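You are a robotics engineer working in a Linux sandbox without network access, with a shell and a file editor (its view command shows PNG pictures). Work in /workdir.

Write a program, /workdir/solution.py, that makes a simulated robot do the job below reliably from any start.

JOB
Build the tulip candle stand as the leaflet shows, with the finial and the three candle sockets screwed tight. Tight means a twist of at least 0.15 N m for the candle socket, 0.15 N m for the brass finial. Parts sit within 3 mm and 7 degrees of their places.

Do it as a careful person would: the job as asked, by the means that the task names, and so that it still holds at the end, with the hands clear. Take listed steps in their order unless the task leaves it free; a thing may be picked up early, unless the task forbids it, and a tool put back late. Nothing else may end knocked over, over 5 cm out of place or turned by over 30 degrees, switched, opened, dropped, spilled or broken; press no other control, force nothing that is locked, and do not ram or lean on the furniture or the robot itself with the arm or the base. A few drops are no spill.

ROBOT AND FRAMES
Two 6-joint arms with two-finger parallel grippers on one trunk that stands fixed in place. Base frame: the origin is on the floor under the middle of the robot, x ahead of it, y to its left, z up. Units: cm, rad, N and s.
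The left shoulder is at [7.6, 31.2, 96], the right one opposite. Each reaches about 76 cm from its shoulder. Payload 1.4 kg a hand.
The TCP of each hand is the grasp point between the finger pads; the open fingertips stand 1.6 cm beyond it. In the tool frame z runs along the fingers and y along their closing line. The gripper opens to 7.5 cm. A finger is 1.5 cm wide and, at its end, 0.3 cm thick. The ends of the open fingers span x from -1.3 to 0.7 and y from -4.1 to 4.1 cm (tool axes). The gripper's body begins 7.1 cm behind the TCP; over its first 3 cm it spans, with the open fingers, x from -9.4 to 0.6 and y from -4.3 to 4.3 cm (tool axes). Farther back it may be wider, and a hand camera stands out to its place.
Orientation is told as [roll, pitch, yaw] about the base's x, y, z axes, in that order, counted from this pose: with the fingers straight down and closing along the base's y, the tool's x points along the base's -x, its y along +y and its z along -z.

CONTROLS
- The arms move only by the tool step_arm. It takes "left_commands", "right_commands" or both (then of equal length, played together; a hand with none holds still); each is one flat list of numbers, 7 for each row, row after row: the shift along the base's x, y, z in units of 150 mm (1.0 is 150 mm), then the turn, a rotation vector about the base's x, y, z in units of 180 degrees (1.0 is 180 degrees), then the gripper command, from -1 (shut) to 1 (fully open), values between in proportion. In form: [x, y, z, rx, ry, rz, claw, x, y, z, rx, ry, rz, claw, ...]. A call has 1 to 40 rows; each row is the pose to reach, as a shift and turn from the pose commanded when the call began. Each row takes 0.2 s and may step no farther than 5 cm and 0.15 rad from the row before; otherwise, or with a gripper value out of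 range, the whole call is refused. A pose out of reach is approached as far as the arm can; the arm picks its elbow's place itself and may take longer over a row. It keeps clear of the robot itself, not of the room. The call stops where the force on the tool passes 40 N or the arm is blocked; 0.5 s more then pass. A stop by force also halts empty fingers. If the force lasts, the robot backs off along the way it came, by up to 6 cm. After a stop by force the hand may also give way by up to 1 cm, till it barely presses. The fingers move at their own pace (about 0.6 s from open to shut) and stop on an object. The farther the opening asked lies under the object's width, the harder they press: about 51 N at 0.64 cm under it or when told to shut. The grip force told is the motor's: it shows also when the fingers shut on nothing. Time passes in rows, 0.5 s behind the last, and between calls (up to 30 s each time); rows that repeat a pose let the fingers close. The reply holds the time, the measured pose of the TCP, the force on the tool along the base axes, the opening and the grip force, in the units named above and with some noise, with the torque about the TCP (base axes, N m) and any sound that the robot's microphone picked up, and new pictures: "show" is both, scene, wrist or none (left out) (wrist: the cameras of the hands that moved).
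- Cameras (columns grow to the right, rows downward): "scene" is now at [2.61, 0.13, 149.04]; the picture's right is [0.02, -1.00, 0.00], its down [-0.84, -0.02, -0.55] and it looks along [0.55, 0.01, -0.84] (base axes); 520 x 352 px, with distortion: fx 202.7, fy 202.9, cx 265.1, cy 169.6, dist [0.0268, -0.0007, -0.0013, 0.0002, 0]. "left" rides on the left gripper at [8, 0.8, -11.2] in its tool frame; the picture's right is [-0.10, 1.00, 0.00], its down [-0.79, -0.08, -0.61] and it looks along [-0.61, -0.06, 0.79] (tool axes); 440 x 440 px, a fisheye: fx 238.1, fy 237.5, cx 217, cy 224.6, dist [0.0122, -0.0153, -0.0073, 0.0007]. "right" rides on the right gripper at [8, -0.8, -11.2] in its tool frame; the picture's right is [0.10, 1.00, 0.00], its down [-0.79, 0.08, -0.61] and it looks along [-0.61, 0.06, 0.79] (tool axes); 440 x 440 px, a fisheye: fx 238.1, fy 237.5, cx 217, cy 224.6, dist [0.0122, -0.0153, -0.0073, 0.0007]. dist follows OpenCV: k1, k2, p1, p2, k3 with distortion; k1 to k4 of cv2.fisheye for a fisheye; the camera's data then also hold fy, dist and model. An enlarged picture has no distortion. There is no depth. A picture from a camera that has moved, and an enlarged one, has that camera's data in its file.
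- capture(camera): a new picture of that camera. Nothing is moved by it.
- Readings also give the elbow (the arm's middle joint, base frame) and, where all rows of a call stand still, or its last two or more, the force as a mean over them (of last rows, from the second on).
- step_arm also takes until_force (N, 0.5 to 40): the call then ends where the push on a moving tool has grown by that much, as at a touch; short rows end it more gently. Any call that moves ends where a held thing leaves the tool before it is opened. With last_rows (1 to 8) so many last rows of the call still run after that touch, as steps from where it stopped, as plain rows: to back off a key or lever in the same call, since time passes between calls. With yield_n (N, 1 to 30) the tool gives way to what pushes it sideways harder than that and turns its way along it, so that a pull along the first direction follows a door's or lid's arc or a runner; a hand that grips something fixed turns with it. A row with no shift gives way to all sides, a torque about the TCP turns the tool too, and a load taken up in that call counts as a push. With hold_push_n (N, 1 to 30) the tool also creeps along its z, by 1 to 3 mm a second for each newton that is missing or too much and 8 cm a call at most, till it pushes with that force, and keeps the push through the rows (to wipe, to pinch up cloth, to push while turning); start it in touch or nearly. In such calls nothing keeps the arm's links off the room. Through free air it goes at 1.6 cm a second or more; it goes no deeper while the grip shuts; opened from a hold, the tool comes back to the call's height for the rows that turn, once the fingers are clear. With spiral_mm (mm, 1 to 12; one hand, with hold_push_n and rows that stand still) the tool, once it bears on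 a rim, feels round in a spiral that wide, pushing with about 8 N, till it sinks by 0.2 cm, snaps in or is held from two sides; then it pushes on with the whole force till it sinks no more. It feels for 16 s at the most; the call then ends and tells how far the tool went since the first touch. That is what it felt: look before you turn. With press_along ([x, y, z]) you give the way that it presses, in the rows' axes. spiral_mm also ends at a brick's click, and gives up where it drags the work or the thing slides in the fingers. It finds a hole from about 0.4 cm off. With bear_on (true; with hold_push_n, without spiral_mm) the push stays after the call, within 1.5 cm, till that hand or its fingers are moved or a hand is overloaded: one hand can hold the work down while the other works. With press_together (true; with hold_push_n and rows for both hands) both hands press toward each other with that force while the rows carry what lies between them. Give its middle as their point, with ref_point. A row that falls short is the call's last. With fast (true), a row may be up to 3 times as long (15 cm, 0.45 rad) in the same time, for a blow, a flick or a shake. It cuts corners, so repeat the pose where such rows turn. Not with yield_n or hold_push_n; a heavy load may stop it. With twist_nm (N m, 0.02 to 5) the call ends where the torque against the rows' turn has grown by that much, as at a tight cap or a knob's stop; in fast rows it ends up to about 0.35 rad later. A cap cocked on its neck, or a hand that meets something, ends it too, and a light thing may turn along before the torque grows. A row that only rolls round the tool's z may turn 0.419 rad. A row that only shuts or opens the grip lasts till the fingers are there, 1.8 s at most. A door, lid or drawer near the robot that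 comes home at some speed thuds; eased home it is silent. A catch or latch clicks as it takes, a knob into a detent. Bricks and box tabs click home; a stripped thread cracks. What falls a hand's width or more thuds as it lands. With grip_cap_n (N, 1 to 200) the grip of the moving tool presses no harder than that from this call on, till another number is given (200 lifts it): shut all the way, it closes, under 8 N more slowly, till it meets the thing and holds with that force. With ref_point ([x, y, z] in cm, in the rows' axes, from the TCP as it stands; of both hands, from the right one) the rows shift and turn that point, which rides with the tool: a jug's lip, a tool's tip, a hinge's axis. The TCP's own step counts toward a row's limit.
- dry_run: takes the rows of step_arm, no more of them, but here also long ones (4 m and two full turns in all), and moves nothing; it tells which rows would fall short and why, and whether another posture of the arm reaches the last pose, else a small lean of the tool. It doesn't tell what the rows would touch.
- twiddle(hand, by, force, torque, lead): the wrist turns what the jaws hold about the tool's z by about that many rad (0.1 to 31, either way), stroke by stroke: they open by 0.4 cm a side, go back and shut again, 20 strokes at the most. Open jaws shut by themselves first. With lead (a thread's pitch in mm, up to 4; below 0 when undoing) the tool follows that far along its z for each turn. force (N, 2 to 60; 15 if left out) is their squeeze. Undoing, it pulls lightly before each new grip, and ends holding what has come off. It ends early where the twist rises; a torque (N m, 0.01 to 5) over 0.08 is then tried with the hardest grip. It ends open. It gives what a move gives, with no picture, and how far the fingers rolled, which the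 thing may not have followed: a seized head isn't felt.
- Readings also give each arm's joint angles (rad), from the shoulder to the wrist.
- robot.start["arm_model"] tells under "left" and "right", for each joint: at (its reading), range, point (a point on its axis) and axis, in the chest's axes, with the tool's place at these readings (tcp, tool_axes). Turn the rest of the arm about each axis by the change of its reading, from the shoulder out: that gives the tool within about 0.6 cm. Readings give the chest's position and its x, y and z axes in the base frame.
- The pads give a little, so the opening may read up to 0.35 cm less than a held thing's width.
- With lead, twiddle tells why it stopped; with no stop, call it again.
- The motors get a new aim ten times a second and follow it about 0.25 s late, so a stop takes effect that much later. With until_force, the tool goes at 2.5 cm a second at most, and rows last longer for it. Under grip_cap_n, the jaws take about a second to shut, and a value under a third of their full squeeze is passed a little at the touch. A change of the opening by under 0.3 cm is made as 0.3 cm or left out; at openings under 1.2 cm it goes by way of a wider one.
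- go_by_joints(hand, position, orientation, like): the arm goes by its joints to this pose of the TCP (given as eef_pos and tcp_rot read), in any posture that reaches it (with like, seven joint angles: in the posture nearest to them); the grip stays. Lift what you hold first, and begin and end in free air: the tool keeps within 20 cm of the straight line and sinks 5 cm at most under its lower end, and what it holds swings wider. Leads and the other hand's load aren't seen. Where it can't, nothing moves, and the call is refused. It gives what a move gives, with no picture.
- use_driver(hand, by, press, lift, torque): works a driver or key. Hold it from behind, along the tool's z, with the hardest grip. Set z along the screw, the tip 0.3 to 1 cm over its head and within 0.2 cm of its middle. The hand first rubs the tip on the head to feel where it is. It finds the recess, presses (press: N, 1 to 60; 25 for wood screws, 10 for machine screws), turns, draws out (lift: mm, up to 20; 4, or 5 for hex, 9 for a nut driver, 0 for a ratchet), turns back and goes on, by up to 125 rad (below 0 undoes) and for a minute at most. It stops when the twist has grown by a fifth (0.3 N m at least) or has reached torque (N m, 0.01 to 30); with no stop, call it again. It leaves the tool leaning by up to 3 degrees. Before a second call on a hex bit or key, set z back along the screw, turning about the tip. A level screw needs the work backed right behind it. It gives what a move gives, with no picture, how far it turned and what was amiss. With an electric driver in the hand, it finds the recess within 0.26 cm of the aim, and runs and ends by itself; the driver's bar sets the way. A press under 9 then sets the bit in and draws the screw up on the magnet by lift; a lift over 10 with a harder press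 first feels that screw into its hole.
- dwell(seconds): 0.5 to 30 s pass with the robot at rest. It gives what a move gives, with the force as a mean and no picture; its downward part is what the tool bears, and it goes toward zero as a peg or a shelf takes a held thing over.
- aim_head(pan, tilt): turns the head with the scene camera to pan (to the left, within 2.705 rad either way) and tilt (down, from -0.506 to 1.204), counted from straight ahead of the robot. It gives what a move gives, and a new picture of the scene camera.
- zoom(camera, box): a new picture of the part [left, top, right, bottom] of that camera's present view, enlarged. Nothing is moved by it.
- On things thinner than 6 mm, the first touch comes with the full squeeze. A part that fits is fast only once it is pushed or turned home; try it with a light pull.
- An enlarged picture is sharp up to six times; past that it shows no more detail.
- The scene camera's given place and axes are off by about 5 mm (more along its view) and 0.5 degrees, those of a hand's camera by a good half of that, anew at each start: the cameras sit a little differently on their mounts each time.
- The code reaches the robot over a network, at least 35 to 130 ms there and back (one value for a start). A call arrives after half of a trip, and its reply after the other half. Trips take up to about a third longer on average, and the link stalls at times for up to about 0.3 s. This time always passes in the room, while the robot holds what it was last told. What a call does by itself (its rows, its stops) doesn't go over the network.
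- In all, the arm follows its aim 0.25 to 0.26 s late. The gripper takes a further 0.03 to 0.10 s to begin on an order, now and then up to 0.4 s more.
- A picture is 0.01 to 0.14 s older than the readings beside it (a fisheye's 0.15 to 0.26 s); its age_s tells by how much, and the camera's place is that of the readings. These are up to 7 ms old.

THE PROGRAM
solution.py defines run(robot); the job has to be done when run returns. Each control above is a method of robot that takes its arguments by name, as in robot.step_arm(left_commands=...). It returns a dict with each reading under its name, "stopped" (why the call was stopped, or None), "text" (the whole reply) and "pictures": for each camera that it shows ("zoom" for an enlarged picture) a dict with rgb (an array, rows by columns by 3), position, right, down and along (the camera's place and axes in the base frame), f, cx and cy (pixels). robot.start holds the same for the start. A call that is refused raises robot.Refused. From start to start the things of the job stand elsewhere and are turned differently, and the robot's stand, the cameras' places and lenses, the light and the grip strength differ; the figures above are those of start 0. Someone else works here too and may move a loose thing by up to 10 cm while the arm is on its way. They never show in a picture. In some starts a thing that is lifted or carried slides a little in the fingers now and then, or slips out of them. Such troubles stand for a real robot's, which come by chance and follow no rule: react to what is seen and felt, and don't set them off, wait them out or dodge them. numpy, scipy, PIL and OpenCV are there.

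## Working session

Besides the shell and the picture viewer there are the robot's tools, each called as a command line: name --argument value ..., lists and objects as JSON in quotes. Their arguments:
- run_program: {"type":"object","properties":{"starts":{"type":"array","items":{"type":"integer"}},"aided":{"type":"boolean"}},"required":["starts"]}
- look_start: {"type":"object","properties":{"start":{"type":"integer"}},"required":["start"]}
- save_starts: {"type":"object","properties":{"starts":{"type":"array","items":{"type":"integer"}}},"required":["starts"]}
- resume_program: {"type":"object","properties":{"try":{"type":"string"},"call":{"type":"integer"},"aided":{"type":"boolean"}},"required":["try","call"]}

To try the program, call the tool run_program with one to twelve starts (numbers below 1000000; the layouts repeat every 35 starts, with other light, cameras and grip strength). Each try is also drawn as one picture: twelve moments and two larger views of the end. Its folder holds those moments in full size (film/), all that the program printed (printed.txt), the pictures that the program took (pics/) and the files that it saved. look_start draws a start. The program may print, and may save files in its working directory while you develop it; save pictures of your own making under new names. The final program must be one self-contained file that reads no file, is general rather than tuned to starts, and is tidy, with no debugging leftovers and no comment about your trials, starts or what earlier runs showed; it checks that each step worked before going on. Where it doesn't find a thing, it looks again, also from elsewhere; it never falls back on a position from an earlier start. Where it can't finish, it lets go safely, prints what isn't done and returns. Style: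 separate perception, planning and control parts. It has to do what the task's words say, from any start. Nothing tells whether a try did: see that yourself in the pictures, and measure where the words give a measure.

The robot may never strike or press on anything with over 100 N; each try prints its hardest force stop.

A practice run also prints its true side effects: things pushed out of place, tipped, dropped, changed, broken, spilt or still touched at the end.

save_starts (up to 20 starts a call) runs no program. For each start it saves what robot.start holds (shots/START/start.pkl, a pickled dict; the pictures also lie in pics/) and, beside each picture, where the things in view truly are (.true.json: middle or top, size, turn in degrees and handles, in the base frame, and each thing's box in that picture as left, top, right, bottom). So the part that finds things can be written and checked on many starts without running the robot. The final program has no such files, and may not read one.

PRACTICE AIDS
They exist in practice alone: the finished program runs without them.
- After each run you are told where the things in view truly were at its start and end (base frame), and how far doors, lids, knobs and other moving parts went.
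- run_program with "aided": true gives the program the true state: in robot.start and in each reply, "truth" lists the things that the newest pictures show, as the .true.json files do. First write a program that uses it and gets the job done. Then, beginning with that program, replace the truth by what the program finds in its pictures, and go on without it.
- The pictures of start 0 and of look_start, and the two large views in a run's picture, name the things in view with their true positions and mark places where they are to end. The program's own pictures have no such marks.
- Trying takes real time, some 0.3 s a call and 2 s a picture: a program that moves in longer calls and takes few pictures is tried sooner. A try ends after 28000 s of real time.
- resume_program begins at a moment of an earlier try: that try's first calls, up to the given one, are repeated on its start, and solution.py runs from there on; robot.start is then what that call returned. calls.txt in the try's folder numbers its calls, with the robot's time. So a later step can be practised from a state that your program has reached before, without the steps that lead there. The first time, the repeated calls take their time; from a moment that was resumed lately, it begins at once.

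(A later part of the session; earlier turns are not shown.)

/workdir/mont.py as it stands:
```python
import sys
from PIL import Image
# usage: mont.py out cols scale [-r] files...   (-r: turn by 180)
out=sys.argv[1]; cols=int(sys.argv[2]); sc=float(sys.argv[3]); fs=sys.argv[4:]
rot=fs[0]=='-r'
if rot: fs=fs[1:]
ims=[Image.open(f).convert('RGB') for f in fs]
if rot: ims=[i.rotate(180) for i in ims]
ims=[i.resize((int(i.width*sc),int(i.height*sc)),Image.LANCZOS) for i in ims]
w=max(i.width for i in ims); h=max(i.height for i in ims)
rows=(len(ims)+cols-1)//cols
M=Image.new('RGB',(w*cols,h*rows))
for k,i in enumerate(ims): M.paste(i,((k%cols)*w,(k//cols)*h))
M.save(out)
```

```bash
cd /workdir && cat src/30_fit.py && cat models.py && cat par.json && cat kin.py && cat base0.py
```

```text
# =====================================================================================
# Perception: pictures, and the fit of shapes to the edges in them
# =====================================================================================

class Frame:
    """A pose under estimation; with a shape it is a body."""

    def __init__(self, at, shape=None):
        self.at = np.array(at, float)
        self.shape = shape


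class Belief:
    """What is known beforehand of a frame's pose, by itself or as seen from another frame."""

    def __init__(self, frame, spread, base=None, mean=None, weight=None):
        self.frame, self.base = frame, base
        self.mean = self.relative() if mean is None else mean
        self.weight = np.diag(1 / np.asarray(spread, float)) if weight is None else weight

    def relative(self):
        return self.frame.at.copy() if self.base is None else inv(self.base.at) @ self.frame.at

    def linearise(self):
        """The weighted error, and its slope by the twist of each frame."""
        error = self.weight @ difference(self.relative(), self.mean)
        if self.base is None:
            return error, {self.frame: self.weight}
        to_base = np.kron(np.eye(2), self.base.at[:3, :3].T)
        lever = np.eye(6)
        lever[:3, 3:] = np.cross(np.eye(3), self.frame.at[:3, 3] - self.base.at[:3, 3]).T
        return error, {self.frame: self.weight @ to_base, self.base: -self.weight @ to_base @ lever}


def spread(shift, lean, height=None, yaw=None):
    """Standard deviations of a pose, from centimetres and degrees."""
    return np.array([shift, shift, shift if height is None else height,
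                     lean * DEG, lean * DEG, (lean if yaw is None else yaw) * DEG])


def camera_pose(data):
    axes = np.array([data['right'], data['down'], data['along']], float).T
    left, _, right = np.linalg.svd(axes)
    return pose(data['position'], left @ right)


class Picture:
    """One picture with its lens; camera is the frame that it was taken from."""

    BINS = 8

    def __init__(self, data, camera=None):
        self.rgb = np.ascontiguousarray(data['rgb'])
        self.size = np.array(self.rgb.shape[1::-1])
        self.focal = np.array([data['f'], data.get('fy', data['f'])], float)
        self.centre = np.array([data['cx'], data['cy']], float)
        self.model, self.dist = data.get('model'), data.get('dist')
        self.camera = camera or Frame(camera_pose(data))
        self.tone = cv2.GaussianBlur(np.sqrt(self.rgb.astype(np.float32) + 12), (0, 0), 0.9)
        self.slope = [cv2.Sobel(self.tone, cv2.CV_32F, *order, ksize=3) / 8 for order in ((1, 0), (0, 1))]
        self.grain = max(0.02, float(np.percentile(np.sqrt(sum(g ** 2 for g in self.slope).sum(axis=2)), 30)))
        self.maps = {}

    def lens(self, points):
        """Pixels of points given in the camera's axes."""
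        if self.model == 'fisheye':
            off = np.maximum(np.hypot(points[:, 0], points[:, 1]), 1e-9)
            angle = np.arctan2(off, points[:, 2])
            square = np.minimum(angle, 1.2) ** 2
            gain = angle * (1 + sum(k * square ** (i + 1) for i, k in enumerate(self.dist))) / off
            return points[:, :2] * gain[:, None] * self.focal + self.centre
        flat = points[:, :2] / np.maximum(points[:, 2:], 1e-3)
        if self.model is not None:
            k1, k2, p1, p2, k3 = self.dist
            x, y = flat.T
            square = np.minimum(x * x + y * y, 4)
            flat = flat * (1 + square * (k1 + square * (k2 + square * k3)))[:, None] + np.c_[
                2 * p1 * x * y + p2 * (square + 2 * x * x), p1 * (square + 2 * y * y) + 2 * p2 * x * y]
        return flat * self.focal + self.centre

    def project(self, points):
        return self.lens(apply(inv(self.camera.at), np.atleast_2d(points)))

    def slopes(self, points):
        """Pixels of the points, and how they move with the points (n x 2 x 3)."""
        pixels = self.project(points)
        return pixels, np.stack([(self.project(points + 1e-3 * e) - pixels) * 1e3 for e in np.eye(3)], axis=2)

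    def rays(self, pixels):
        """Directions of sight of pixels."""
        pixels = np.atleast_2d(pixels)
        flat = (pixels - self.centre) / self.focal

        def direction():
            if self.model != 'fisheye':
                return np.c_[flat, np.ones(len(flat))]
            angle = np.maximum(np.linalg.norm(flat, axis=1, keepdims=True), 1e-9)
            return np.c_[flat * np.sin(angle) / angle, np.cos(angle)]

        for _ in range(6):
            flat = flat + 0.9 * (pixels - self.lens(direction())) / self.focal
        return unit(direction() @ self.camera.at[:3, :3].T)

    def on_level(self, pixels, height):
        """Where the sight lines of pixels meet a level plane."""
        eye, rays = self.camera.at[:3, 3], self.rays(pixels)
        return eye + rays * ((height - eye[2]) / np.minimum(rays[:, 2:], -1e-3))

    def inside(self, pixels, margin=3):
        within = np.all((pixels > margin) & (pixels < self.size - 1 - margin), axis=1)
        if self.model == 'fisheye':
            within &= np.linalg.norm((pixels - self.centre) / self.focal, axis=1) < 1.0
        return within

    @staticmethod
    def sample(image, pixels):
        shape = pixels.shape[:-1]
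        flat = pixels.reshape(shape[0], -1, 2).astype(np.float32)
        values = cv2.remap(image, flat, None, cv2.INTER_LINEAR, borderMode=cv2.BORDER_REPLICATE)
        return values.reshape(shape + image.shape[2:])

    def salience(self, strength):
        return strength ** 2 / (strength ** 2 + (2.5 * self.grain + 0.08) ** 2)

    def edges_across(self, pixels, normals, reach, keep=5):
        """For each pixel the edges that cross its normal within reach: their offsets and their worth."""
        steps = np.arange(-math.ceil(reach) - 1, math.ceil(reach) + 2)
        tangents = normals[:, ::-1] * (-1, 1)
        grid = (pixels[:, None, None] + steps[None, :, None, None] * normals[:, None, None]
                + np.array([-1.5, 0, 1.5])[None, None, :, None] * tangents[:, None, None])
        gx, gy = (self.sample(g, grid).mean(axis=2) for g in self.slope)
        across = np.linalg.norm(gx * normals[:, None, :1] + gy * normals[:, None, 1:], axis=2)
        along = np.linalg.norm(gx * tangents[:, None, :1] + gy * tangents[:, None, 1:], axis=2)
        before, here, after = across[:, :-2], across[:, 1:-1], across[:, 2:]
        square_on = (here ** 2 / (here ** 2 + along[:, 1:-1] ** 2 + 1e-9)) ** 5
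        worth = self.salience(here) * square_on * (0.6 + 0.4 * here / (across.max(axis=1, keepdims=True) + 1e-9))
        worth = worth * ((here > before) & (here >= after))
        offsets = steps[1:-1] + np.clip(0.5 * (after - before) / np.maximum(2 * here - before - after, 1e-6), -1, 1)
        best = np.argsort(-worth, axis=1)[:, :keep]
        return np.take_along_axis(offsets, best, 1), np.take_along_axis(worth, best, 1)

    def edge_maps(self, slack):
        """For each direction, how much more edge lies within slack pixels than is usual thereabouts."""
        if slack not in self.maps:
            gx, gy = self.slope
            xx, yy, xy = (gx * gx).sum(axis=2), (gy * gy).sum(axis=2), (gx * gy).sum(axis=2)
            size, angle = np.sqrt(xx + yy), 0.5 * np.arctan2(2 * xy, xx - yy)
            ridge = self.salience(size) * (size >= 0.8 * cv2.dilate(size, np.ones((3, 3), np.uint8)))
            maps = []
            for k in range(self.BINS):
                one = (ridge * np.cos(angle - k * math.pi / self.BINS) ** 12).astype(np.float32)
                one = cv2.dilate(one, cv2.getStructuringElement(cv2.MORPH_ELLIPSE, (2 * slack - 1,) * 2))
                one = cv2.GaussianBlur(one, (0, 0), 0.4 + 0.4 * slack)
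                maps.append(one - 0.6 * cv2.blur(one, (10 * slack + 11,) * 2))
            self.maps[slack] = np.array(maps)
        return self.maps[slack]


class Sighting:
    """The edge points of one body that one picture should show."""

    def __init__(self, picture, body, blockers, most=500):
        self.picture, self.body = picture, body
        eye = picture.camera.at[:3, 3]
        points, tangents, outward, outline, shows, colour = body.shape.edges(apply(inv(body.at), eye))
        index = np.flatnonzero(shows & picture.inside(picture.project(apply(body.at, points))))
        if len(index) > 2 * most:
            index = index[np.linspace(0, len(index) - 1, 2 * most).astype(int)]
        self.framed = len(index)
        for other in {body, *blockers}:
            lifted = apply(inv(other.at) @ body.at, points[index] + 0.03 * outward[index])
            index = index[~other.shape.hides(apply(inv(other.at), eye), lifted)]
        pixels, slope = picture.slopes(apply(body.at, points[index]))
        along = np.einsum('nij,nj->ni', slope, tangents[index] @ body.at[:3, :3].T)
        normals = unit(along)[:, ::-1] * (-1, 1)
        outward = np.einsum('nij,nj->ni', slope, outward[index] @ body.at[:3, :3].T)
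        self.normals = normals * np.where(np.sum(normals * outward, axis=1, keepdims=True) < 0, -1, 1)
        self.index, self.points, self.pixels = index, points[index], pixels
        self.outline, self.colour = outline[index], colour[index]
        length = np.linalg.norm(along, axis=1) * body.shape.spacing
        self.weights = np.where(self.outline, 1.0, 0.6) * np.minimum(length / 3, 1)
        self.offsets = self.worth = None

    def __len__(self):
        return len(self.index)

    def search(self, reach):
        self.offsets, self.worth = self.picture.edges_across(self.pixels, self.normals, reach)

    def misses(self, pixels, tolerance):
        """How far the likeliest edge lies from each point, and how much it counts."""
        gaps = self.offsets - np.sum((pixels - self.pixels) * self.normals, axis=1, keepdims=True)
        likely = self.worth / (1 + (gaps / tolerance) ** 2) ** 2
        best = np.argmax(likely, axis=1)[:, None]
        return np.take_along_axis(gaps, best, 1)[:, 0], np.take_along_axis(likely, best, 1)[:, 0]

    def support(self, tolerance=2.0):
        """The share of the expected edges that the picture does show."""
        if len(self) < 6:
            return 0.0
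        self.search(2 * tolerance)
        return float(np.sum(self.misses(self.pixels, tolerance)[1] * self.weights) / np.sum(self.weights))

    def motion(self):
        """Present pixels of the points, and their slopes by the twists of the body and of the camera."""
        points = apply(self.body.at, self.points)
        pixels, slope = self.picture.slopes(points)
        slopes = {}
        for frame, sign in ((self.body, 1), (self.picture.camera, -1)):
            slopes[frame] = sign * np.concatenate([slope, np.cross((points - frame.at[:3, 3])[:, None], slope)], 2)
        return pixels, slopes


class Fit:
    """Moves the frames that the beliefs speak of until the bodies' edges lie on those in the pictures."""

    def __init__(self, views, beliefs, blockers=()):
        self.views, self.beliefs, self.blockers = views, beliefs, blockers
        self.free = list(dict.fromkeys(b.frame for b in beliefs))
        self.information = None

    def sightings(self):
        found = [Sighting(picture, body, self.blockers) for picture, body in self.views]
        return [s for s in found if len(s) >= 6]

    def solve(self, terms):
        """One Gauss-Newton step on (error, slopes) terms together with the beliefs."""
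        count = 6 * len(self.free)
        self.information, pull = np.zeros((count, count)), np.zeros(count)
        for error, slopes in terms + [b.linearise() for b in self.beliefs]:
            rows = np.hstack([slopes.get(f, np.zeros((len(error), 6))) for f in self.free])
            self.information += rows.T @ rows
            pull -= rows.T @ error
        step = np.linalg.solve(self.information, pull)
        for frame, twist in zip(self.free, step.reshape(-1, 6)):
            frame.at = nudged(frame.at, twist)

    def refine(self, tolerances=(6, 3, 1.5, 1.0)):
        for tolerance in tolerances:
            sightings = self.sightings()
            for s in sightings:
                s.search(2 * tolerance + 1)
            for _ in range(4):
                terms = []
                for s in sightings:
                    pixels, slopes = s.motion()
                    gaps, likely = s.misses(pixels, tolerance)
                    share = min(1.0, 60 / np.sum(s.weights))
                    weight = np.sqrt(likely * s.weights * share) / (0.6 * tolerance)
                    terms.append((-gaps * weight, {f: np.einsum('ni,nij->nj', s.normals, m) * weight[:, None]
                                                   for f, m in slopes.items()}))
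                self.solve(terms)
        return self

    def slide(self, picture, bodies, reach, slack=2, turns=(0.0,), scales=(1.0,)):
        """Finds where in the picture, within reach pixels, the bodies' edges fit best, and moves them there."""
        sightings = [s for s in (Sighting(picture, body, self.blockers, 250) for body in bodies) if len(s) >= 6]
        if not sightings:
            return self
        pixels = np.vstack([s.pixels for s in sightings])
        normals = np.vstack([s.normals for s in sightings])
        weights = np.concatenate([s.weights for s in sightings])
        middle, best = pixels.mean(axis=0), (-np.inf, None)
        stride = max(1, slack)
        span = int(reach) // stride * stride
        margin = span + 40
        maps = np.pad(picture.edge_maps(slack), ((0, 0), (margin, margin), (margin, margin)))
        steps = np.arange(-span, span + 1, stride)
        nearness = 1 - 0.15 * np.add.outer(steps ** 2, steps ** 2) / max(span, 1) ** 2
        for turn in turns:
            bins = np.round((np.arctan2(normals[:, 1], normals[:, 0]) + turn) / math.pi * picture.BINS).astype(int)
            for scale in scales:
                matrix = scale * rot(Z * turn)[:2, :2]
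                moved = np.clip(np.round((pixels - middle) @ matrix.T + middle), -39, picture.size + 38)
                total = 0
                for (x, y), k, weight in zip(moved.astype(int) + margin, bins % picture.BINS, weights):
                    total = total + weight * maps[k, y - span:y + span + 1:stride, x - span:x + span + 1:stride]
                total = total * nearness
                row, column = np.unravel_index(np.argmax(total), total.shape)
                if total[row, column] > best[0]:
                    best = total[row, column], (matrix, np.array([steps[column], steps[row]]))
        matrix, shift = best[1]
        for _ in range(3):
            terms = []
            for s in sightings:
                now, slopes = s.motion()
                weight = math.sqrt(3 / len(pixels)) / slack
                error = now - ((s.pixels - middle) @ matrix.T + middle + shift)
                terms.append((error.ravel() * weight, {f: m.reshape(-1, 6) * weight for f, m in slopes.items()}))
            self.solve(terms)
        return self

    def support(self, picture, body, tolerance=2.0):
        return Sighting(picture, body, self.blockers).support(tolerance)

    def covariance(self, frame):
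        k = 6 * self.free.index(frame)
        return np.linalg.inv(self.information)[k:k + 6, k:k + 6]

# parametric models for measuring (dev)
exec(open('/workdir/src/10_geom.py').read()); exec(open('/workdir/src/20_shape.py').read()); exec(open('/workdir/src/30_fit.py').read())
import json,os,pickle
from PIL import Image
np.set_printoptions(precision=3,suppress=True,linewidth=170)
P0=dict(
 foot=dict(R=6.2,h1=2.0,R2=5.6,h2=2.6,b1=3.3,b2=2.75,z2=3.3,n1=0.85,z3=4.7,n2=0.72,z4=5.7,k=1.45,z5=6.6,n3=0.7,z6=8.6,c=1.7,z7=9.8,pr=2.5,z8=10.1,z9=10.4,post=0.8,z10=13.6,sr=0.3,top=15.8,
   pc=1.65,po=0.8,pi=0.62,pz=12.6,a1=7.6,aw=0.45,az0=9.75,az1=10.25,azt=10.4,d0=6.6,dz=10.7,dw=0.45),
 branch=dict(hw=0.55,hz0=2.3,hz1=3.3,pw=0.5,L=6.6,cr=0.9,cz0=2.6,cz1=3.7,cn=0.5,czn=2.3,sr=0.3,top=4.8,tr=0.4,x1=1.2,y1=2.8,x2=2.0,y2=2.5,x3=3.3,y3=1.2,x4=4.2,y4=0.8,x5=5.3,y5=0.8,x6=6.2,y6=1.4,x7=6.55,y7=2.2),
 finial=dict(R=1.4,h=2.1,n=0.5,z1=2.9,k=0.8,z2=3.5,t=0.12,top=4.9),
 disc=dict(R=2.6,h=1.1,r=0.4),
 pan=dict(R=2.85,h=1.0,Ri=2.65,f=0.25,r=0.4),
 socket=dict(R=1.45,h0=2.45,R2=1.25,h=2.7,r2=0.95,r=0.75,h1=2.5),
 tray=dict(a=15.5,b=13.6,c=1.2,h=1.55,w=0.55,e=0.2),
 trayR=dict(a=15.5,b=13.6,c=1.2,h=1.55,w=0.55,e=0.2),
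 ring=dict(R=1.3,h=1.25,r=0.8),
 crate=dict(w=0.85,h=1.7),
 grip=dict(xa=0.4,za=1.6,xb=-0.6,zb=1.55,xf=0.4,xk=-3.6,t0=0.22,t1=0.9,zr=-0.9,xr=-0.6,yr=0.6,x2=-1.3,y2=2.1,x3=-3.0,y3=2.1),
 candle=dict(R=0.7,h=5.3,r=0.35,h2=5.8),
 glass=dict(R0=2.1,z0=1.9,R1=2.1,z1=2.3,R2=2.85,z2=4.3,R3=2.75,z3=5.6,R4=2.45,z4=7.4,R5=2.8,top=8.95,Ri=2.6),
)
PAR={k:dict(v) for k,v in P0.items()}
if os.path.exists('/workdir/par.json'):
    for k,v in json.load(open('/workdir/par.json')).items(): PAR[k].update(v)
class D:
    def __init__(s,d): s.__dict__.update(d)
def build(name,par=None,sp=0.2):
    p=D(par or PAR[name]); s=Shape(sp)
    if name=='foot':
        s.lathe([(0,0),(p.R,0),(p.R,p.h1),(p.R2,p.h2),(p.b1,p.h2),(p.b2,p.z2),(p.n1,p.z3),(p.n2,p.z4),(p.k,p.z5),(p.n3,p.z6),(p.c,p.z7),(p.pr,p.z8),(p.pr,p.z9),(p.post,p.z9),(p.post,p.z10),(p.sr,p.z10),(p.sr,p.top-0.08),(p.sr-0.08,p.top),(0,p.top)])
        for k in range(3):
            at=upright((0,0,0),k*2*np.pi/3)
            s.box((p.pc-p.po,p.pc+p.po),(-p.po,p.po),(p.z9+0.002,p.pz),at)
            for j in range(4):
                w=at@upright((p.pc,0,0),j*np.pi/2); R_=w[:3,:3]
                s.edge(apply(w,(p.pi,-p.pi,p.pz+0.005)),apply(w,(p.pi,p.pi,p.pz+0.005)),Z,Z) if False else None
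            s.block([(x,y,z) for y in(-p.aw,p.aw) for x,z in ((2.3,p.az0),(2.3,p.azt),(p.a1,p.az1),(p.a1,p.azt))],at)
            s.box((p.d0,p.a1),(-p.dw,p.dw),(p.azt+0.002,p.dz),at)
    if name=='branch':
        s.box((-p.hw,p.hw),(-p.hw,p.hw),(p.hz0,p.hz1)); s.box((-p.pw,p.pw),(-p.pw,p.pw),(0,p.hz0))
        s.tube([(p.hw,0,p.y1)]+[(getattr(p,f'x{i}'),0,getattr(p,f'y{i}')) for i in range(1,8)],p.tr)
        s.lathe([(0,p.czn),(p.cn,p.czn),(p.cr,p.cz0),(p.cr,p.cz1),(p.sr,p.cz1),(p.sr,p.top-0.08),(p.sr-0.08,p.top),(0,p.top)],pose((p.L,0,0)))
    if name=='finial': s.lathe([(0,0),(p.R,0),(p.R,p.h),(p.n,p.z1),(p.k,p.z2),(p.t,p.top),(0,p.top)])
    if name=='disc': s.lathe([(p.r,0.01),(p.r,0),(p.R,0),(p.R,p.h),(p.r,p.h),(p.r,0.01)])
    if name=='pan': s.lathe([(p.r,0.01),(p.r,0),(p.R,0),(p.R,p.h),(p.Ri,p.h),(p.Ri,p.f),(p.r,p.f),(p.r,0.01)])
    if name=='socket': s.lathe([(0,0),(p.R,0),(p.R,p.h0),(p.R2,p.h),(p.r2,p.h),(p.r,p.h1),(p.r,1.2),(0,1.2)],smooth=(2,5))
    if name=='candle': s.lathe([(0,0),(p.R,0),(p.R,p.h),(p.r,p.h2),(0,p.h2)],smooth=(2,))
    if name=='glass': s.lathe([(0,0),(p.R0,0),(p.R0,p.z0),(p.R1,p.z1),(p.R2,p.z2),(p.R3,p.z3),(p.R4,p.z4),(p.R5,p.top),(p.Ri,p.top),(p.R4-0.2,p.z4)],smooth=(3,4,5,6))
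    if name.startswith('grip'):
        w=float(name[4:])/2; p=D(par or PAR['grip'])
        secs=[[(p.xa,0,p.za),(p.xb,0,p.zb),(p.xb,p.t0,p.zb),(p.xa,p.t0,p.za)],
              [(p.xr,p.ir,p.zr),(p.xs,p.ir,p.zr),(p.xs,p.ys,p.zr),(p.xr,p.yr,p.zr)],
              [(p.xf,p.i2,-3.5),(p.xk,p.i2,-3.5),(p.xk,p.t1,-3.5),(p.xf,p.y2,-3.5)]]
        for sg in (1,-1):
            S=np.array(secs,float); S[:,:,1]=sg*(S[:,:,1]+w)
            for i in (0,1):
                s.block(np.vstack(S[i:i+2]),edges=False); mid=S[i:i+2].mean((0,1))
                def nrm(j):
                    n=unit(np.cross(S[i+1,(j+1)%4]-S[i,j%4],S[i+1,j%4]-S[i,(j+1)%4])); return n*np.sign(n@(S[i,j%4]-mid))
                for j in range(4):
                    s.edge(S[i,j],S[i+1,j],nrm(j-1),nrm(j))
                    if i==0: s.edge(S[0,j],S[0,(j+1)%4],nrm(j),Z)
        s.creases=[c[c[:,2]>-3.45] for c in s.creases]
        for c in s.creases: c[:,12]=0
    if name=='ring': s.lathe([(0,0),(p.R,0),(p.R,p.h),(p.r,p.h),(p.r,0.01)])
    if name=='crate': s.box((-p.w,p.w),(-p.w,p.w),(0,p.h))
    if name.startswith('tray'):
        s.spacing=0.6
        for k in range(4):
            at=upright((0,0,0),k*np.pi/2); a,b=(p.a,p.b) if k%2==0 else (p.b,p.a)
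            prof=[(a,0.0),(a,p.h-p.e),(a-p.e,p.h),(a-p.w+p.e,p.h),(a-p.w,p.h-p.e),(a-p.w,0.0)]
            s.block([(x,y,z) for x,z in prof for y in (-b+p.c,b-p.c)],at,edges=False)
            for i in (1,2,3,4):
                n=[unit([prof[j+1][1]-prof[j][1],0,prof[j][0]-prof[j+1][0]]) for j in (i-1,i)]
                s.edge(apply(at,(prof[i][0],-b+2.0,prof[i][1])),apply(at,(prof[i][0],b-2.0,prof[i][1])),at[:3,:3]@n[0],at[:3,:3]@n[1]); s.creases[-1][:,12]=0
            s.edge(apply(at,(a,-b+2.0,0.0)),apply(at,(a,b-2.0,0.0)),at[:3,0],-Z)
    return s
def overlay(pic,bodies,blockers=(),scale=2,flip=None):
    im=cv2.resize(pic.rgb,None,fx=scale,fy=scale,interpolation=cv2.INTER_CUBIC)
    for b in bodies:
        s=Sighting(pic,b,blockers,2000)
        for u,o in zip(s.pixels,s.outline):
            cv2.circle(im,tuple(int(round(16*x)) for x in (u+0.5)*scale-0.5),18,(0,255,0) if o else (0,200,255),-1,cv2.LINE_AA,4)
    if flip is None: flip=pic.camera.at[2,1]>0
    return im[::-1,::-1] if flip else im
def sheet(ims,cols,out):
    w=max(i.shape[1] for i in ims); h=max(i.shape[0] for i in ims); rows=(len(ims)+cols-1)//cols
    M=np.zeros((h*rows,w*cols,3),np.uint8)
    for k,i in enumerate(ims): M[k//cols*h:k//cols*h+i.shape[0],k%cols*w:k%cols*w+i.shape[1]]=i
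    Image.fromarray(M).save(out)
{"foot": {"R": 6.796856724228134, "h1": 1.98604984880468, "R2": 6.196352912860894, "h2": 2.585749646997239, "b1": 3.5929173482371124, "b2": 2.9945367061151704, "z2": 3.1876268175670717, "n1": 1.1033989665990651, "z3": 4.201843012814689, "n2": 0.8966329197822592, "z4": 4.920477389189679, "k": 1.7434345274723178, "z5": 6.430450845970445, "n3": 0.7873993988282205, "z6": 8.421603746604807, "c": 1.383819883530769, "z7": 9.38305347765226, "pr": 2.8922321416256667, "z8": 10.174774500285597, "z9": 10.49774230190639, "post": 0.8439366526520141, "z10": 13.401300745077128, "sr": 0.36944747749380824, "top": 15.8, "pc": 1.7987851583864798, "po": 0.8197689323192787, "pi": 0.62, "pz": 12.479241506953993, "a1": 6.976135805741289, "aw": 0.3795796873186002, "az0": 9.590247343405188, "az1": 10.289629118595562, "azt": 10.485993785123657, "d0": 5.936898778082746, "dz": 10.880879188091713, "dw": 0.48395508772940693}, "branch": {"hw": 0.5527787089920524, "hz0": 1.8170711614773294, "hz1": 3.083853515658977, "pw": 0.6343857353182364, "L": 6.5969059167338076, "cr": 0.8820494846480251, "cz0": 2.593761833673911, "cz1": 3.597420925712163, "cn": 0.4790736818949766, "czn": 2.3939466045953477, "sr": 0.18972274575904555, "top": 4.781045210750384, "tr": 0.3821665521665269, "x1": 1.4610471558861824, "y1": 2.584834829842977, "x2": 2.265017120809953, "y2": 2.3140318588318225, "x3": 3.1920959896364405, "y3": 1.246716397464336, "x4": 4.054776831899613, "y4": 0.8067359642395299, "x5": 5.453474323393776, "y5": 0.7861173677178248, "x6": 6.330280422009798, "y6": 1.2672351944715656, "x7": 6.6583355344469695, "y7": 2.1600342941973274}, "finial": {"R": 1.3288985095684254, "h": 1.797517639953528, "n": 0.5004877229369473, "z1": 2.411162255149967, "k": 0.7799734615272131, "z2": 3.0855140026307732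, "t": 0.1273221993990526, "top": 4.303526113568811}, "disc": {"R": 2.5865033510092013, "h": 0.9003872424365975, "r": 0.25791150680015257}, "pan": {"R": 2.7709660680220676, "h": 0.93819015507553, "Ri": 2.7305508551694198, "f": 0.13416180257025068, "r": 0.3558472620827873}, "socket": {"R": 1.433197321333287, "h0": 2.3999260760799674, "R2": 1.28170070348086, "h": 2.7043640559108018, "r2": 0.8984088463196055, "r": 0.7528950650225027, "h1": 2.520120809356227}, "tray": {"a": 15.445509837711569, "b": 13.308848852460937, "c": 1.2, "h": 1.5237901773020375, "w": 0.40541781863052867, "e": 0.20518557144317387}, "trayR": {"a": 15.493204653326625, "b": 13.611645681811972, "c": 1.2, "h": 1.4911803766778655, "w": 0.6243811823646821, "e": 0.1403656267849824}, "ring": {"R": 1.3842970512157848, "h": 1.3947982861759347, "r": 0.8064507808208107}, "crate": {"w": 1.0096883367899232, "h": 1.78620155926742}, "candle": {"R": 0.6996361189507667, "h": 5.589948508812499, "r": 0.30887857945498154, "h2": 6.195074916033032}, "glass": {"R0": 1.8812675676212076, "z0": 1.6758358173199142, "R1": 1.8801754605172718, "z1": 2.193695976201426, "R2": 2.7642003584025177, "z2": 4.3409577892343165, "R3": 2.515626228424907, "z3": 5.659187627360807, "R4": 2.303314008830122, "z4": 7.174880382812068, "R5": 2.8196491055900865, "top": 9.037608563882511, "Ri": 2.6138288453909353}}import numpy as np, pickle
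from scipy.spatial.transform import Rotation as Rot
DOWN=np.diag([-1.,1.,-1.])
def rv(v): return Rot.from_rotvec(v).as_matrix()
def rlog(R): return Rot.from_matrix(R).as_rotvec()
def tool_R(rpy): return Rot.from_euler('xyz',rpy).as_matrix()@DOWN
class Kin:
    def __init__(s,m,chest=(0,0,96.)):
        k=[0,1,3,4,5,6]
        s.at=np.array(m['at'])[k]; s.lim=np.array(m['range'])[k]
        s.pt=np.array(m['point'])[k]+chest; s.ax=np.array(m['axis'])[k]
        s.ax/=np.linalg.norm(s.ax,axis=1)[:,None]
        s.tcp=np.array(m['tcp'])+chest; s.R=np.array(m['tool_axes']).T
    def fk(s,q):
        R=np.eye(3); t=np.zeros(3); A=[];P=[]
        for i in range(6):
            A.append(R@s.ax[i]); P.append(R@s.pt[i]+t)
            Ri=rv(s.ax[i]*(q[i]-s.at[i]))
            t=t+R@(s.pt[i]-Ri@s.pt[i]); R=R@Ri
        p=R@s.tcp+t; A=np.array(A);P=np.array(P)
        J=np.vstack([np.cross(A,p-P).T,A.T])
        return p,R@s.R,J,P
    def ik(s,p,R,q=None):
        q=s.at.copy() if q is None else q.copy()
        for i in range(100):
            pp,RR,J,_=s.fk(q)
            e=np.r_[p-pp,rlog(R@RR.T)]
            if np.abs(e).max()<1e-5: break
            d=np.linalg.lstsq(J,e,rcond=None)[0]
            q+=d*min(1,0.4/np.abs(d).max())
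        return q,np.abs(e).max()
if __name__=='__main__':
    st=pickle.load(open('shots/0/start.pkl','rb'))
    K=Kin(st['arm_model']['left'])
    np.set_printoptions(precision=2,suppress=True,linewidth=150)
    print(K.lim)
    for h in ('left','right'):
        for s in (1,5):
            s2=pickle.load(open(f'shots/{s}/start.pkl','rb'))
            KK=Kin(st['arm_model'][h]); p,R,_,_=KK.fk(np.array(s2['arm_model'][h]['at'])[[0,1,3,4,5,6]])
            print(p,s2[h+'_eef_pos'],rlog(R@tool_R(s2[h+'_tcp_rot']).T)*57)
    for z in (76,90,98,105,110):
        for r in (15,20,25,30,40,50,55,60,65):
            q,e=K.ik(np.array([6+r-4.4,30,z]),DOWN)
            ok=(q>=K.lim[:,0]).all() and (q<=K.lim[:,1]).all() and e<1e-3
            print(z,r,q,ok)
import numpy as np, pickle, time
from scipy.spatial.transform import Rotation as Rot
np.set_printoptions(precision=3,suppress=True,linewidth=170)
DOWN=np.diag([-1.,1.,-1.])
def rv(v): return Rot.from_rotvec(v).as_matrix()
def rlog(R): return Rot.from_matrix(R).as_rotvec()
def tool_R(rpy): return Rot.from_euler('xyz',rpy).as_matrix()@DOWN
def rpy_of(R): return Rot.from_matrix(R@DOWN).as_euler('xyz')
def aim(az,tilt): return rv([0,0,np.radians(az)])@rv([0,-np.radians(tilt),0])@DOWN
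LOG=[]
class Arm:
    def __init__(s,robot,h):
        s.r=robot; s.h=h; s.take(robot.start); s.cp=s.p.copy(); s.cR=s.R.copy(); s.g=s.w/7.5*2-1 if s.w<7.4 else 1
    def take(s,r):
        h=s.h; s.p=np.array(r[h+'_eef_pos']); s.R=tool_R(r[h+'_tcp_rot']); s.q=np.array(r[h+'_joint angles'])[[0,1,3,4,5,6]]
        s.f=np.array(r[h+'_force']); s.t=np.array(r[h+'_wrist_torque']); s.w=r[h+'_grip_width']; s.last=r
    def log(s,tag):
        LOG.append(dict(tag=tag,h=s.h,cp=s.cp.copy(),cR=s.cR.copy(),r={k:v for k,v in s.last.items() if k!='pictures'}))
    def cmd(s,p,R=None,g=None,step=3.,rstep=0.12,hold=0,tag='',**kw):
        R=s.cR if R is None else R
        if g is not None: s.g=g
        d=np.array(p)-s.cp; w=rlog(R@s.cR.T)
        n=int(max(1,np.ceil(np.linalg.norm(d)/step),np.ceil(np.linalg.norm(w)/rstep)))
        rows=[np.r_[d*k/n/15,w*k/n/np.pi,s.g] for k in range(1,n+1)]
        rows+=[rows[-1]]*hold
        r=s.r.step_arm(**{s.h+'_commands':[float(x) for x in np.ravel(rows)]},**kw)
        s.cp=np.array(p,float); s.cR=R; s.take(r); s.log(tag)
        if r['stopped']: print('STOPPED',r['stopped'])
        return r
    def go(s,p,R,tag=''):
        r=s.r.go_by_joints(hand=s.h,position=[float(x) for x in p],orientation=[float(x) for x in rpy_of(R)])
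        s.cp=np.array(p,float); s.cR=R; s.take(r); s.log(tag); return r
    def show(s,tag=''):
        print(tag,'t',s.last['clock'],'p',s.p,'e',s.p-s.cp,'er',np.degrees(rlog(s.R@s.cR.T)),'f',s.f,'T',s.t,'w',s.w)
def save(): pickle.dump(LOG,open('log.pkl','wb'))
from PIL import Image
CAMP={'left':np.array([8,.8,-11.2]),'right':np.array([8,-.8,-11.2])}
def proj(p,X):
    d=np.atleast_2d(X)-p['position']; c=np.c_[d@p['right'],d@p['down'],d@p['along']]
    if p.get('model')=='fisheye':
        r=np.hypot(c[:,0],c[:,1]); th=np.arctan2(r,c[:,2]); k=p['dist']
        s=th*(1+k[0]*th**2+k[1]*th**4+k[2]*th**6+k[3]*th**8)/np.maximum(r,1e-9)
        x,y=c[:,0]*s,c[:,1]*s
    else:
        x,y=c[:,0]/c[:,2],c[:,1]/c[:,2]
        if 'dist' in p:
            k=p['dist']; r2=x*x+y*y; s=1+k[0]*r2+k[1]*r2*r2; x,y=x*s,y*s
    return np.c_[p['f']*x+p['cx'],p.get('fy',p['f'])*y+p['cy']]
PICS={}
def keep(name,p):
    PICS[name]=p; Image.fromarray(p['rgb']).save(name+'.png'); pickle.dump(PICS,open('pics.pkl','wb'))
def shots(robot,cam,name,targets):
    p=robot.capture(camera=cam)['pictures'][cam]; keep(name,p)
    H,W=p['rgb'].shape[:2]
    for i,(X,half) in enumerate(targets):
        u=proj(p,X)[0]; h=half*p['f']/np.linalg.norm(np.array(X)-p['position'])
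        b=[max(0,u[0]-h),max(0,u[1]-h),min(W,u[0]+h),min(H,u[1]+h)]
        try:
            r=robot.zoom(camera=cam,box=[int(x) for x in b]); z=r['pictures']['zoom']; z['box']=[int(x) for x in b]; keep(f'{name}_{i}',z); print(name,i,z['box'],z['f'],z['cx'],z['cy'])
        except robot.Refused as e: print('refused',name,i,b,e)
```

View /workdir/start0/pics/000_scene.png

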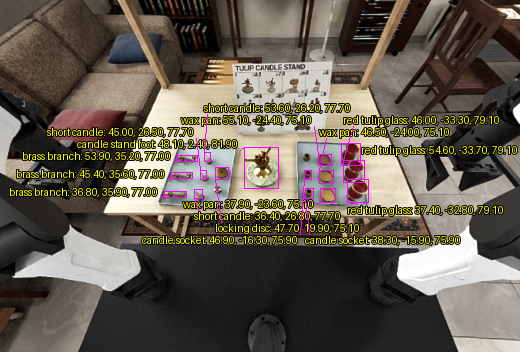

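```bash
cd /workdir && ls runs/004_start0 runs/003_start0 runs/002_start0 v; cat e2.py; cat runs/004_start0/calls.txt | head -50; cat m3.py
```

```text
runs/002_start0:
calls.txt
film
film.png
pics
printed.txt
solution.py
z0.png
z1.png
z2.png
z3.png
z4.png
z5.png
z6.png
z7.png

runs/003_start0:
calls.txt
film
film.png
log.pkl
pics
printed.txt
solution.py

runs/004_start0:
br.png
br2.png
br2_0.png
br2_1.png
br_0.png
br_1.png
calls.txt
fa.png
fa_0.png
fa_1.png
fa_2.png
fb.png
fb_0.png
fb_1.png
fc.png
fc_0.png
fc_1.png
fc_2.png
fd.png
fd_0.png
fd_1.png
fd_2.png
fi.png
fi_0.png
fi_1.png
fi_2.png
film
film.png
gl.png
gl2.png
gl2_0.png
gl_0.png
log.pkl
pics
pics.pkl
printed.txt
sc.png
sc_0.png
sc_1.png
sc_2.png
so.png
so2.png
so2_0.png
so2_1.png
so_0.png
so_1.png
so_2.png
solution.py

v:
a.png
b.png
def run(robot):
    L=Arm(robot,'left'); R=Arm(robot,'right')
    F=np.array([47.6,1.4,0])
    Z=np.array([0,0,1.])
    shots(robot,'scene','sc',[(F+82*Z,11),([45,28,76],16),([45,-24,76],16)])
    def look(A,name,X,az,tilt,back,z,targets):
        d=np.array([np.cos(np.radians(az)),np.sin(np.radians(az)),0])
        p=np.array(X,float)-back*d; p[2]=z
        A.cmd([A.cp[0],A.cp[1],max(A.cp[2],97)]); A.cmd([p[0],p[1],max(z,97)],aim(az,tilt)); A.cmd(p,hold=1); A.show(name)
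        shots(robot,A.h,name,targets)
    look(L,'fa',F,-30,50,3,94,[(F+81*Z,10),(F+86.5*Z,4.5),(F+76*Z,7.5)])
    look(L,'fb',F,-45,20,-2,96,[(F+82*Z,10),(F+86.5*Z,4.5)])
    look(L,'fc',F,-10,60,10,87,[(F+81*Z,10),(F+86.5*Z,4.5),(F+84*Z,7.5)])
    look(L,'br',[36.8,35.9,0],0,50,3,83,[([36.8,35.9,77],6),([36.4,26.8,77],5)])
    look(L,'br2',[36.8,35.9,0],0,15,-6,85,[([36.8,35.9,77],6),([36.4,26.8,77],5)])
    look(L,'fi',[38.7,20,0],0,50,2,82,[([38.7,20,76.5],4),([47.7,19.9,75],4.5),([36.4,26.8,77],5)])
    L.cmd([30,25,97]); L.cmd([25,45,98],aim(0,10))
    look(R,'fd',F,40,50,5,93,[(F+81*Z,10),(F+86.5*Z,4.5),(F+76*Z,7.5)])
    look(R,'so',[38.3,-15.9,0],10,50,2,81,[([38.3,-15.9,76],3.5),([37.9,-23.6,75],4.5),([37.4,-32.8,79],7)])
    look(R,'so2',[38.3,-19,0],0,10,-7,82,[([38.3,-15.9,76],3.5),([37.9,-23.6,75],4.5)])
    look(R,'gl',[37.4,-32.8,0],0,55,6,86,[([37.4,-32.8,79],7)])
    look(R,'gl2',[37.4,-32.8,0],0,10,-7,90,[([37.4,-32.8,79],6)])
    save()
1 0.1 s capture
2 0.4 s zoom
3 0.6 s zoom
4 0.9 s zoom
5 1.9 s step_arm
6 5.9 s step_arm
7 6.9 s step_arm
8 7.1 s capture
9 7.3 s zoom
10 7.7 s zoom
11 8.0 s zoom
12 8.9 s step_arm
13 10.6 s step_arm
14 11.6 s step_arm
15 11.7 s capture
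16 12.0 s zoom
17 12.3 s zoom
18 13.5 s step_arm
19 15.8 s step_arm
20 17.4 s step_arm
21 17.5 s capture
22 17.8 s zoom
23 18.1 s zoom
24 18.4 s zoom
25 20.0 s step_arm
26 23.0 s step_arm
27 24.9 s step_arm
28 25.0 s capture
29 25.3 s zoom
30 25.6 s zoom
31 27.4 s step_arm
32 29.2 s step_arm
33 30.9 s step_arm
34 31.0 s capture
35 31.3 s zoom
36 31.6 s zoom
37 33.2 s step_arm
38 35.1 s step_arm
39 36.9 s step_arm
40 37.0 s capture
41 37.4 s zoom
42 37.7 s zoom
43 38.0 s zoom
44 40.0 s step_arm
45 42.1 s step_arm
46 42.9 s step_arm
47 46.7 s step_arm
48 48.0 s step_arm
49 48.1 s capture
50 48.4 s zoom
from models import *
from kin import tool_R
P=pickle.load(open('runs/005_start0/pics.pkl','rb')); LOG=pickle.load(open('runs/005_start0/log.pkl','rb'))
def tool(r,h): return pose(r[h+'_eef_pos'],tool_R(r[h+'_tcp_rot']))
par=dict(xa=0.65,za=1.5,xb=-0.45,zb=1.45,t0=0.2,zr=-0.2,xr=0.7,xs=-1.6,ir=0.03,ys=0.5,yr=0.55,xf=0.75,xk=-3.9,i2=0.1,t1=1.0,y2=1.9)
V=[]
for names,w,li in ((['own1_0','own1_1'],7.49,3),(['own-0.2_0'],2.94,4),(['own-1_0'],0,5),(['oth1_0'],7.49,3),(['oth-0.2_0'],2.94,4),(['othb_0'],2.94,7),(['othc_0'],2.94,8)):
    T=tool(LOG[li]['r'],'left'); rel=inv(T)@camera_pose(P[names[0]]); own=names[0].startswith('own')
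    if (own and V) or names[0]=='oth-0.2_0': cam=V[0 if own else -1][0].camera
    else: cam=Frame(rel)
    for n in names: V.append((Picture(P[n],cam),w,Belief(cam,spread(0.3,0.35) if own else spread(0.5,1.5),mean=rel),own))
# rough start for the other camera: the tip's front corner in the turned, 1.1x picture
for i,uv,sg in ((4,(172,379),-1),(6,(178,369),-1),(7,(240,368),-1)):
    pic,w,b,_=V[i]; uv=np.array([439,439])-np.array(uv)/1.1
    for _ in range(3):
        X_=np.array([.6,sg*w/2,1.6]); r=pic.rays(uv)[0]; d=X_-pic.camera.at[:3,3]; pic.camera.at[:3,3]+=d-r*(d@r)
for s in range(20):
    st=pickle.load(open(f'shots/{s}/start.pkl','rb'))
    for h in ('left','right'):
        rel=inv(tool(st,h))@camera_pose(st['pictures'][h]); cam=Frame(rel)
        if s<4: print(h,rel[:3,3],rel[:3,2],st['pictures'][h]['f'])
        V.append((Picture(st['pictures'][h],cam),7.49,Belief(cam,spread(0.3,0.35)),True))
frames=list(dict.fromkeys(v[0].camera for v in V)); bel={v[0].camera:v[2] for v in V}
keys=list(par); nf=6*len(frames); p0=dict(par)
for tol in (8,8,6,6,4,4,3,3,2,2,1.5,1.5,1.5,1.5,1,1):
    n=nf+len(keys); H=np.zeros((n,n)); g=np.zeros(n)
    SH={}
    for w in (7.49,2.94,0):
        SH[w]=[build(f'grip{w}',par,0.1)]+[build(f'grip{w}',dict(par,**{k:par[k]+1e-6}),0.1) for k in keys]
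    for vi,(pic,w,b,own) in enumerate(V):
        t=tol if vi<8 else max(1,tol/2)
        G=Frame(np.eye(4),SH[w][0]); s=Sighting(pic,G,[],1500); s.search(2*t+1); px,sl=s.motion(); gaps,lk=s.misses(px,t)
        wt=np.sqrt(lk*s.weights*(1 if vi<8 else 0.3))/(0.6*t); J=np.zeros((len(s),n)); i=frames.index(pic.camera)
        J[:,6*i:6*i+6]=np.einsum('ni,nij->nj',s.normals,sl[pic.camera]); eye=pic.camera.at[:3,3]
        N=len(G.shape.edges(eye)[0])
        for k,a in enumerate(SH[w][1:]):
            pts=a.edges(eye)[0]
            if len(pts)==N: J[:,nf+k]=np.sum((pic.project(pts[s.index])-px)*s.normals,1)/1e-6
        J[np.abs(J).max(1)>3e4]=0
        J*=wt[:,None]; H+=J.T@J; g+=J.T@(gaps*wt)
    for f,b in bel.items():
        e,sl=b.linearise(); i=6*frames.index(f); H[i:i+6,i:i+6]+=sl[f].T@sl[f]; g[i:i+6]-=sl[f].T@e
    for k,key in enumerate(keys): H[nf+k,nf+k]+=1/0.1**2; g[nf+k]-=(par[key]-p0[key])/0.1**2
    d=np.linalg.solve(H,g)
    for i,f in enumerate(frames): f.at=nudged(f.at,d[6*i:6*i+6])
    for k,key in enumerate(keys): par[key]+=float(d[nf+k])
print({k:round(v,3) for k,v in par.items()})
E=np.array([difference(f.at,bel[f].mean)*[1,1,1,57,57,57] for f in frames]); print(E[:6]); print(E[4::2].mean(0),E[5::2].mean(0),E[4:].std(0))
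sheet([overlay(pic,[Frame(np.eye(4),build(f'grip{w}',par))],scale=1.1,flip=True) for pic,w,b,own in V[:8]],4,'v/a.png')
```

```bash
cd /workdir && R=runs/004_start0; python mont.py v/a.png 4 0.9 -r $R/fa_0.png $R/fa_1.png $R/fb_1.png $R/fc_1.png $R/br_0.png $R/br2_0.png $R/fi_0.png $R/fi_1.png $R/so_0.png $R/so_1.png $R/gl_0.png $R/gl2_0.png; python mont.py v/b.png 3 0.9 $R/sc_0.png $R/sc_1.png $R/sc_2.png runs/002_start0/z0.png runs/002_start0/z1.png runs/002_start0/z2.png
```

```text
(no output)
```

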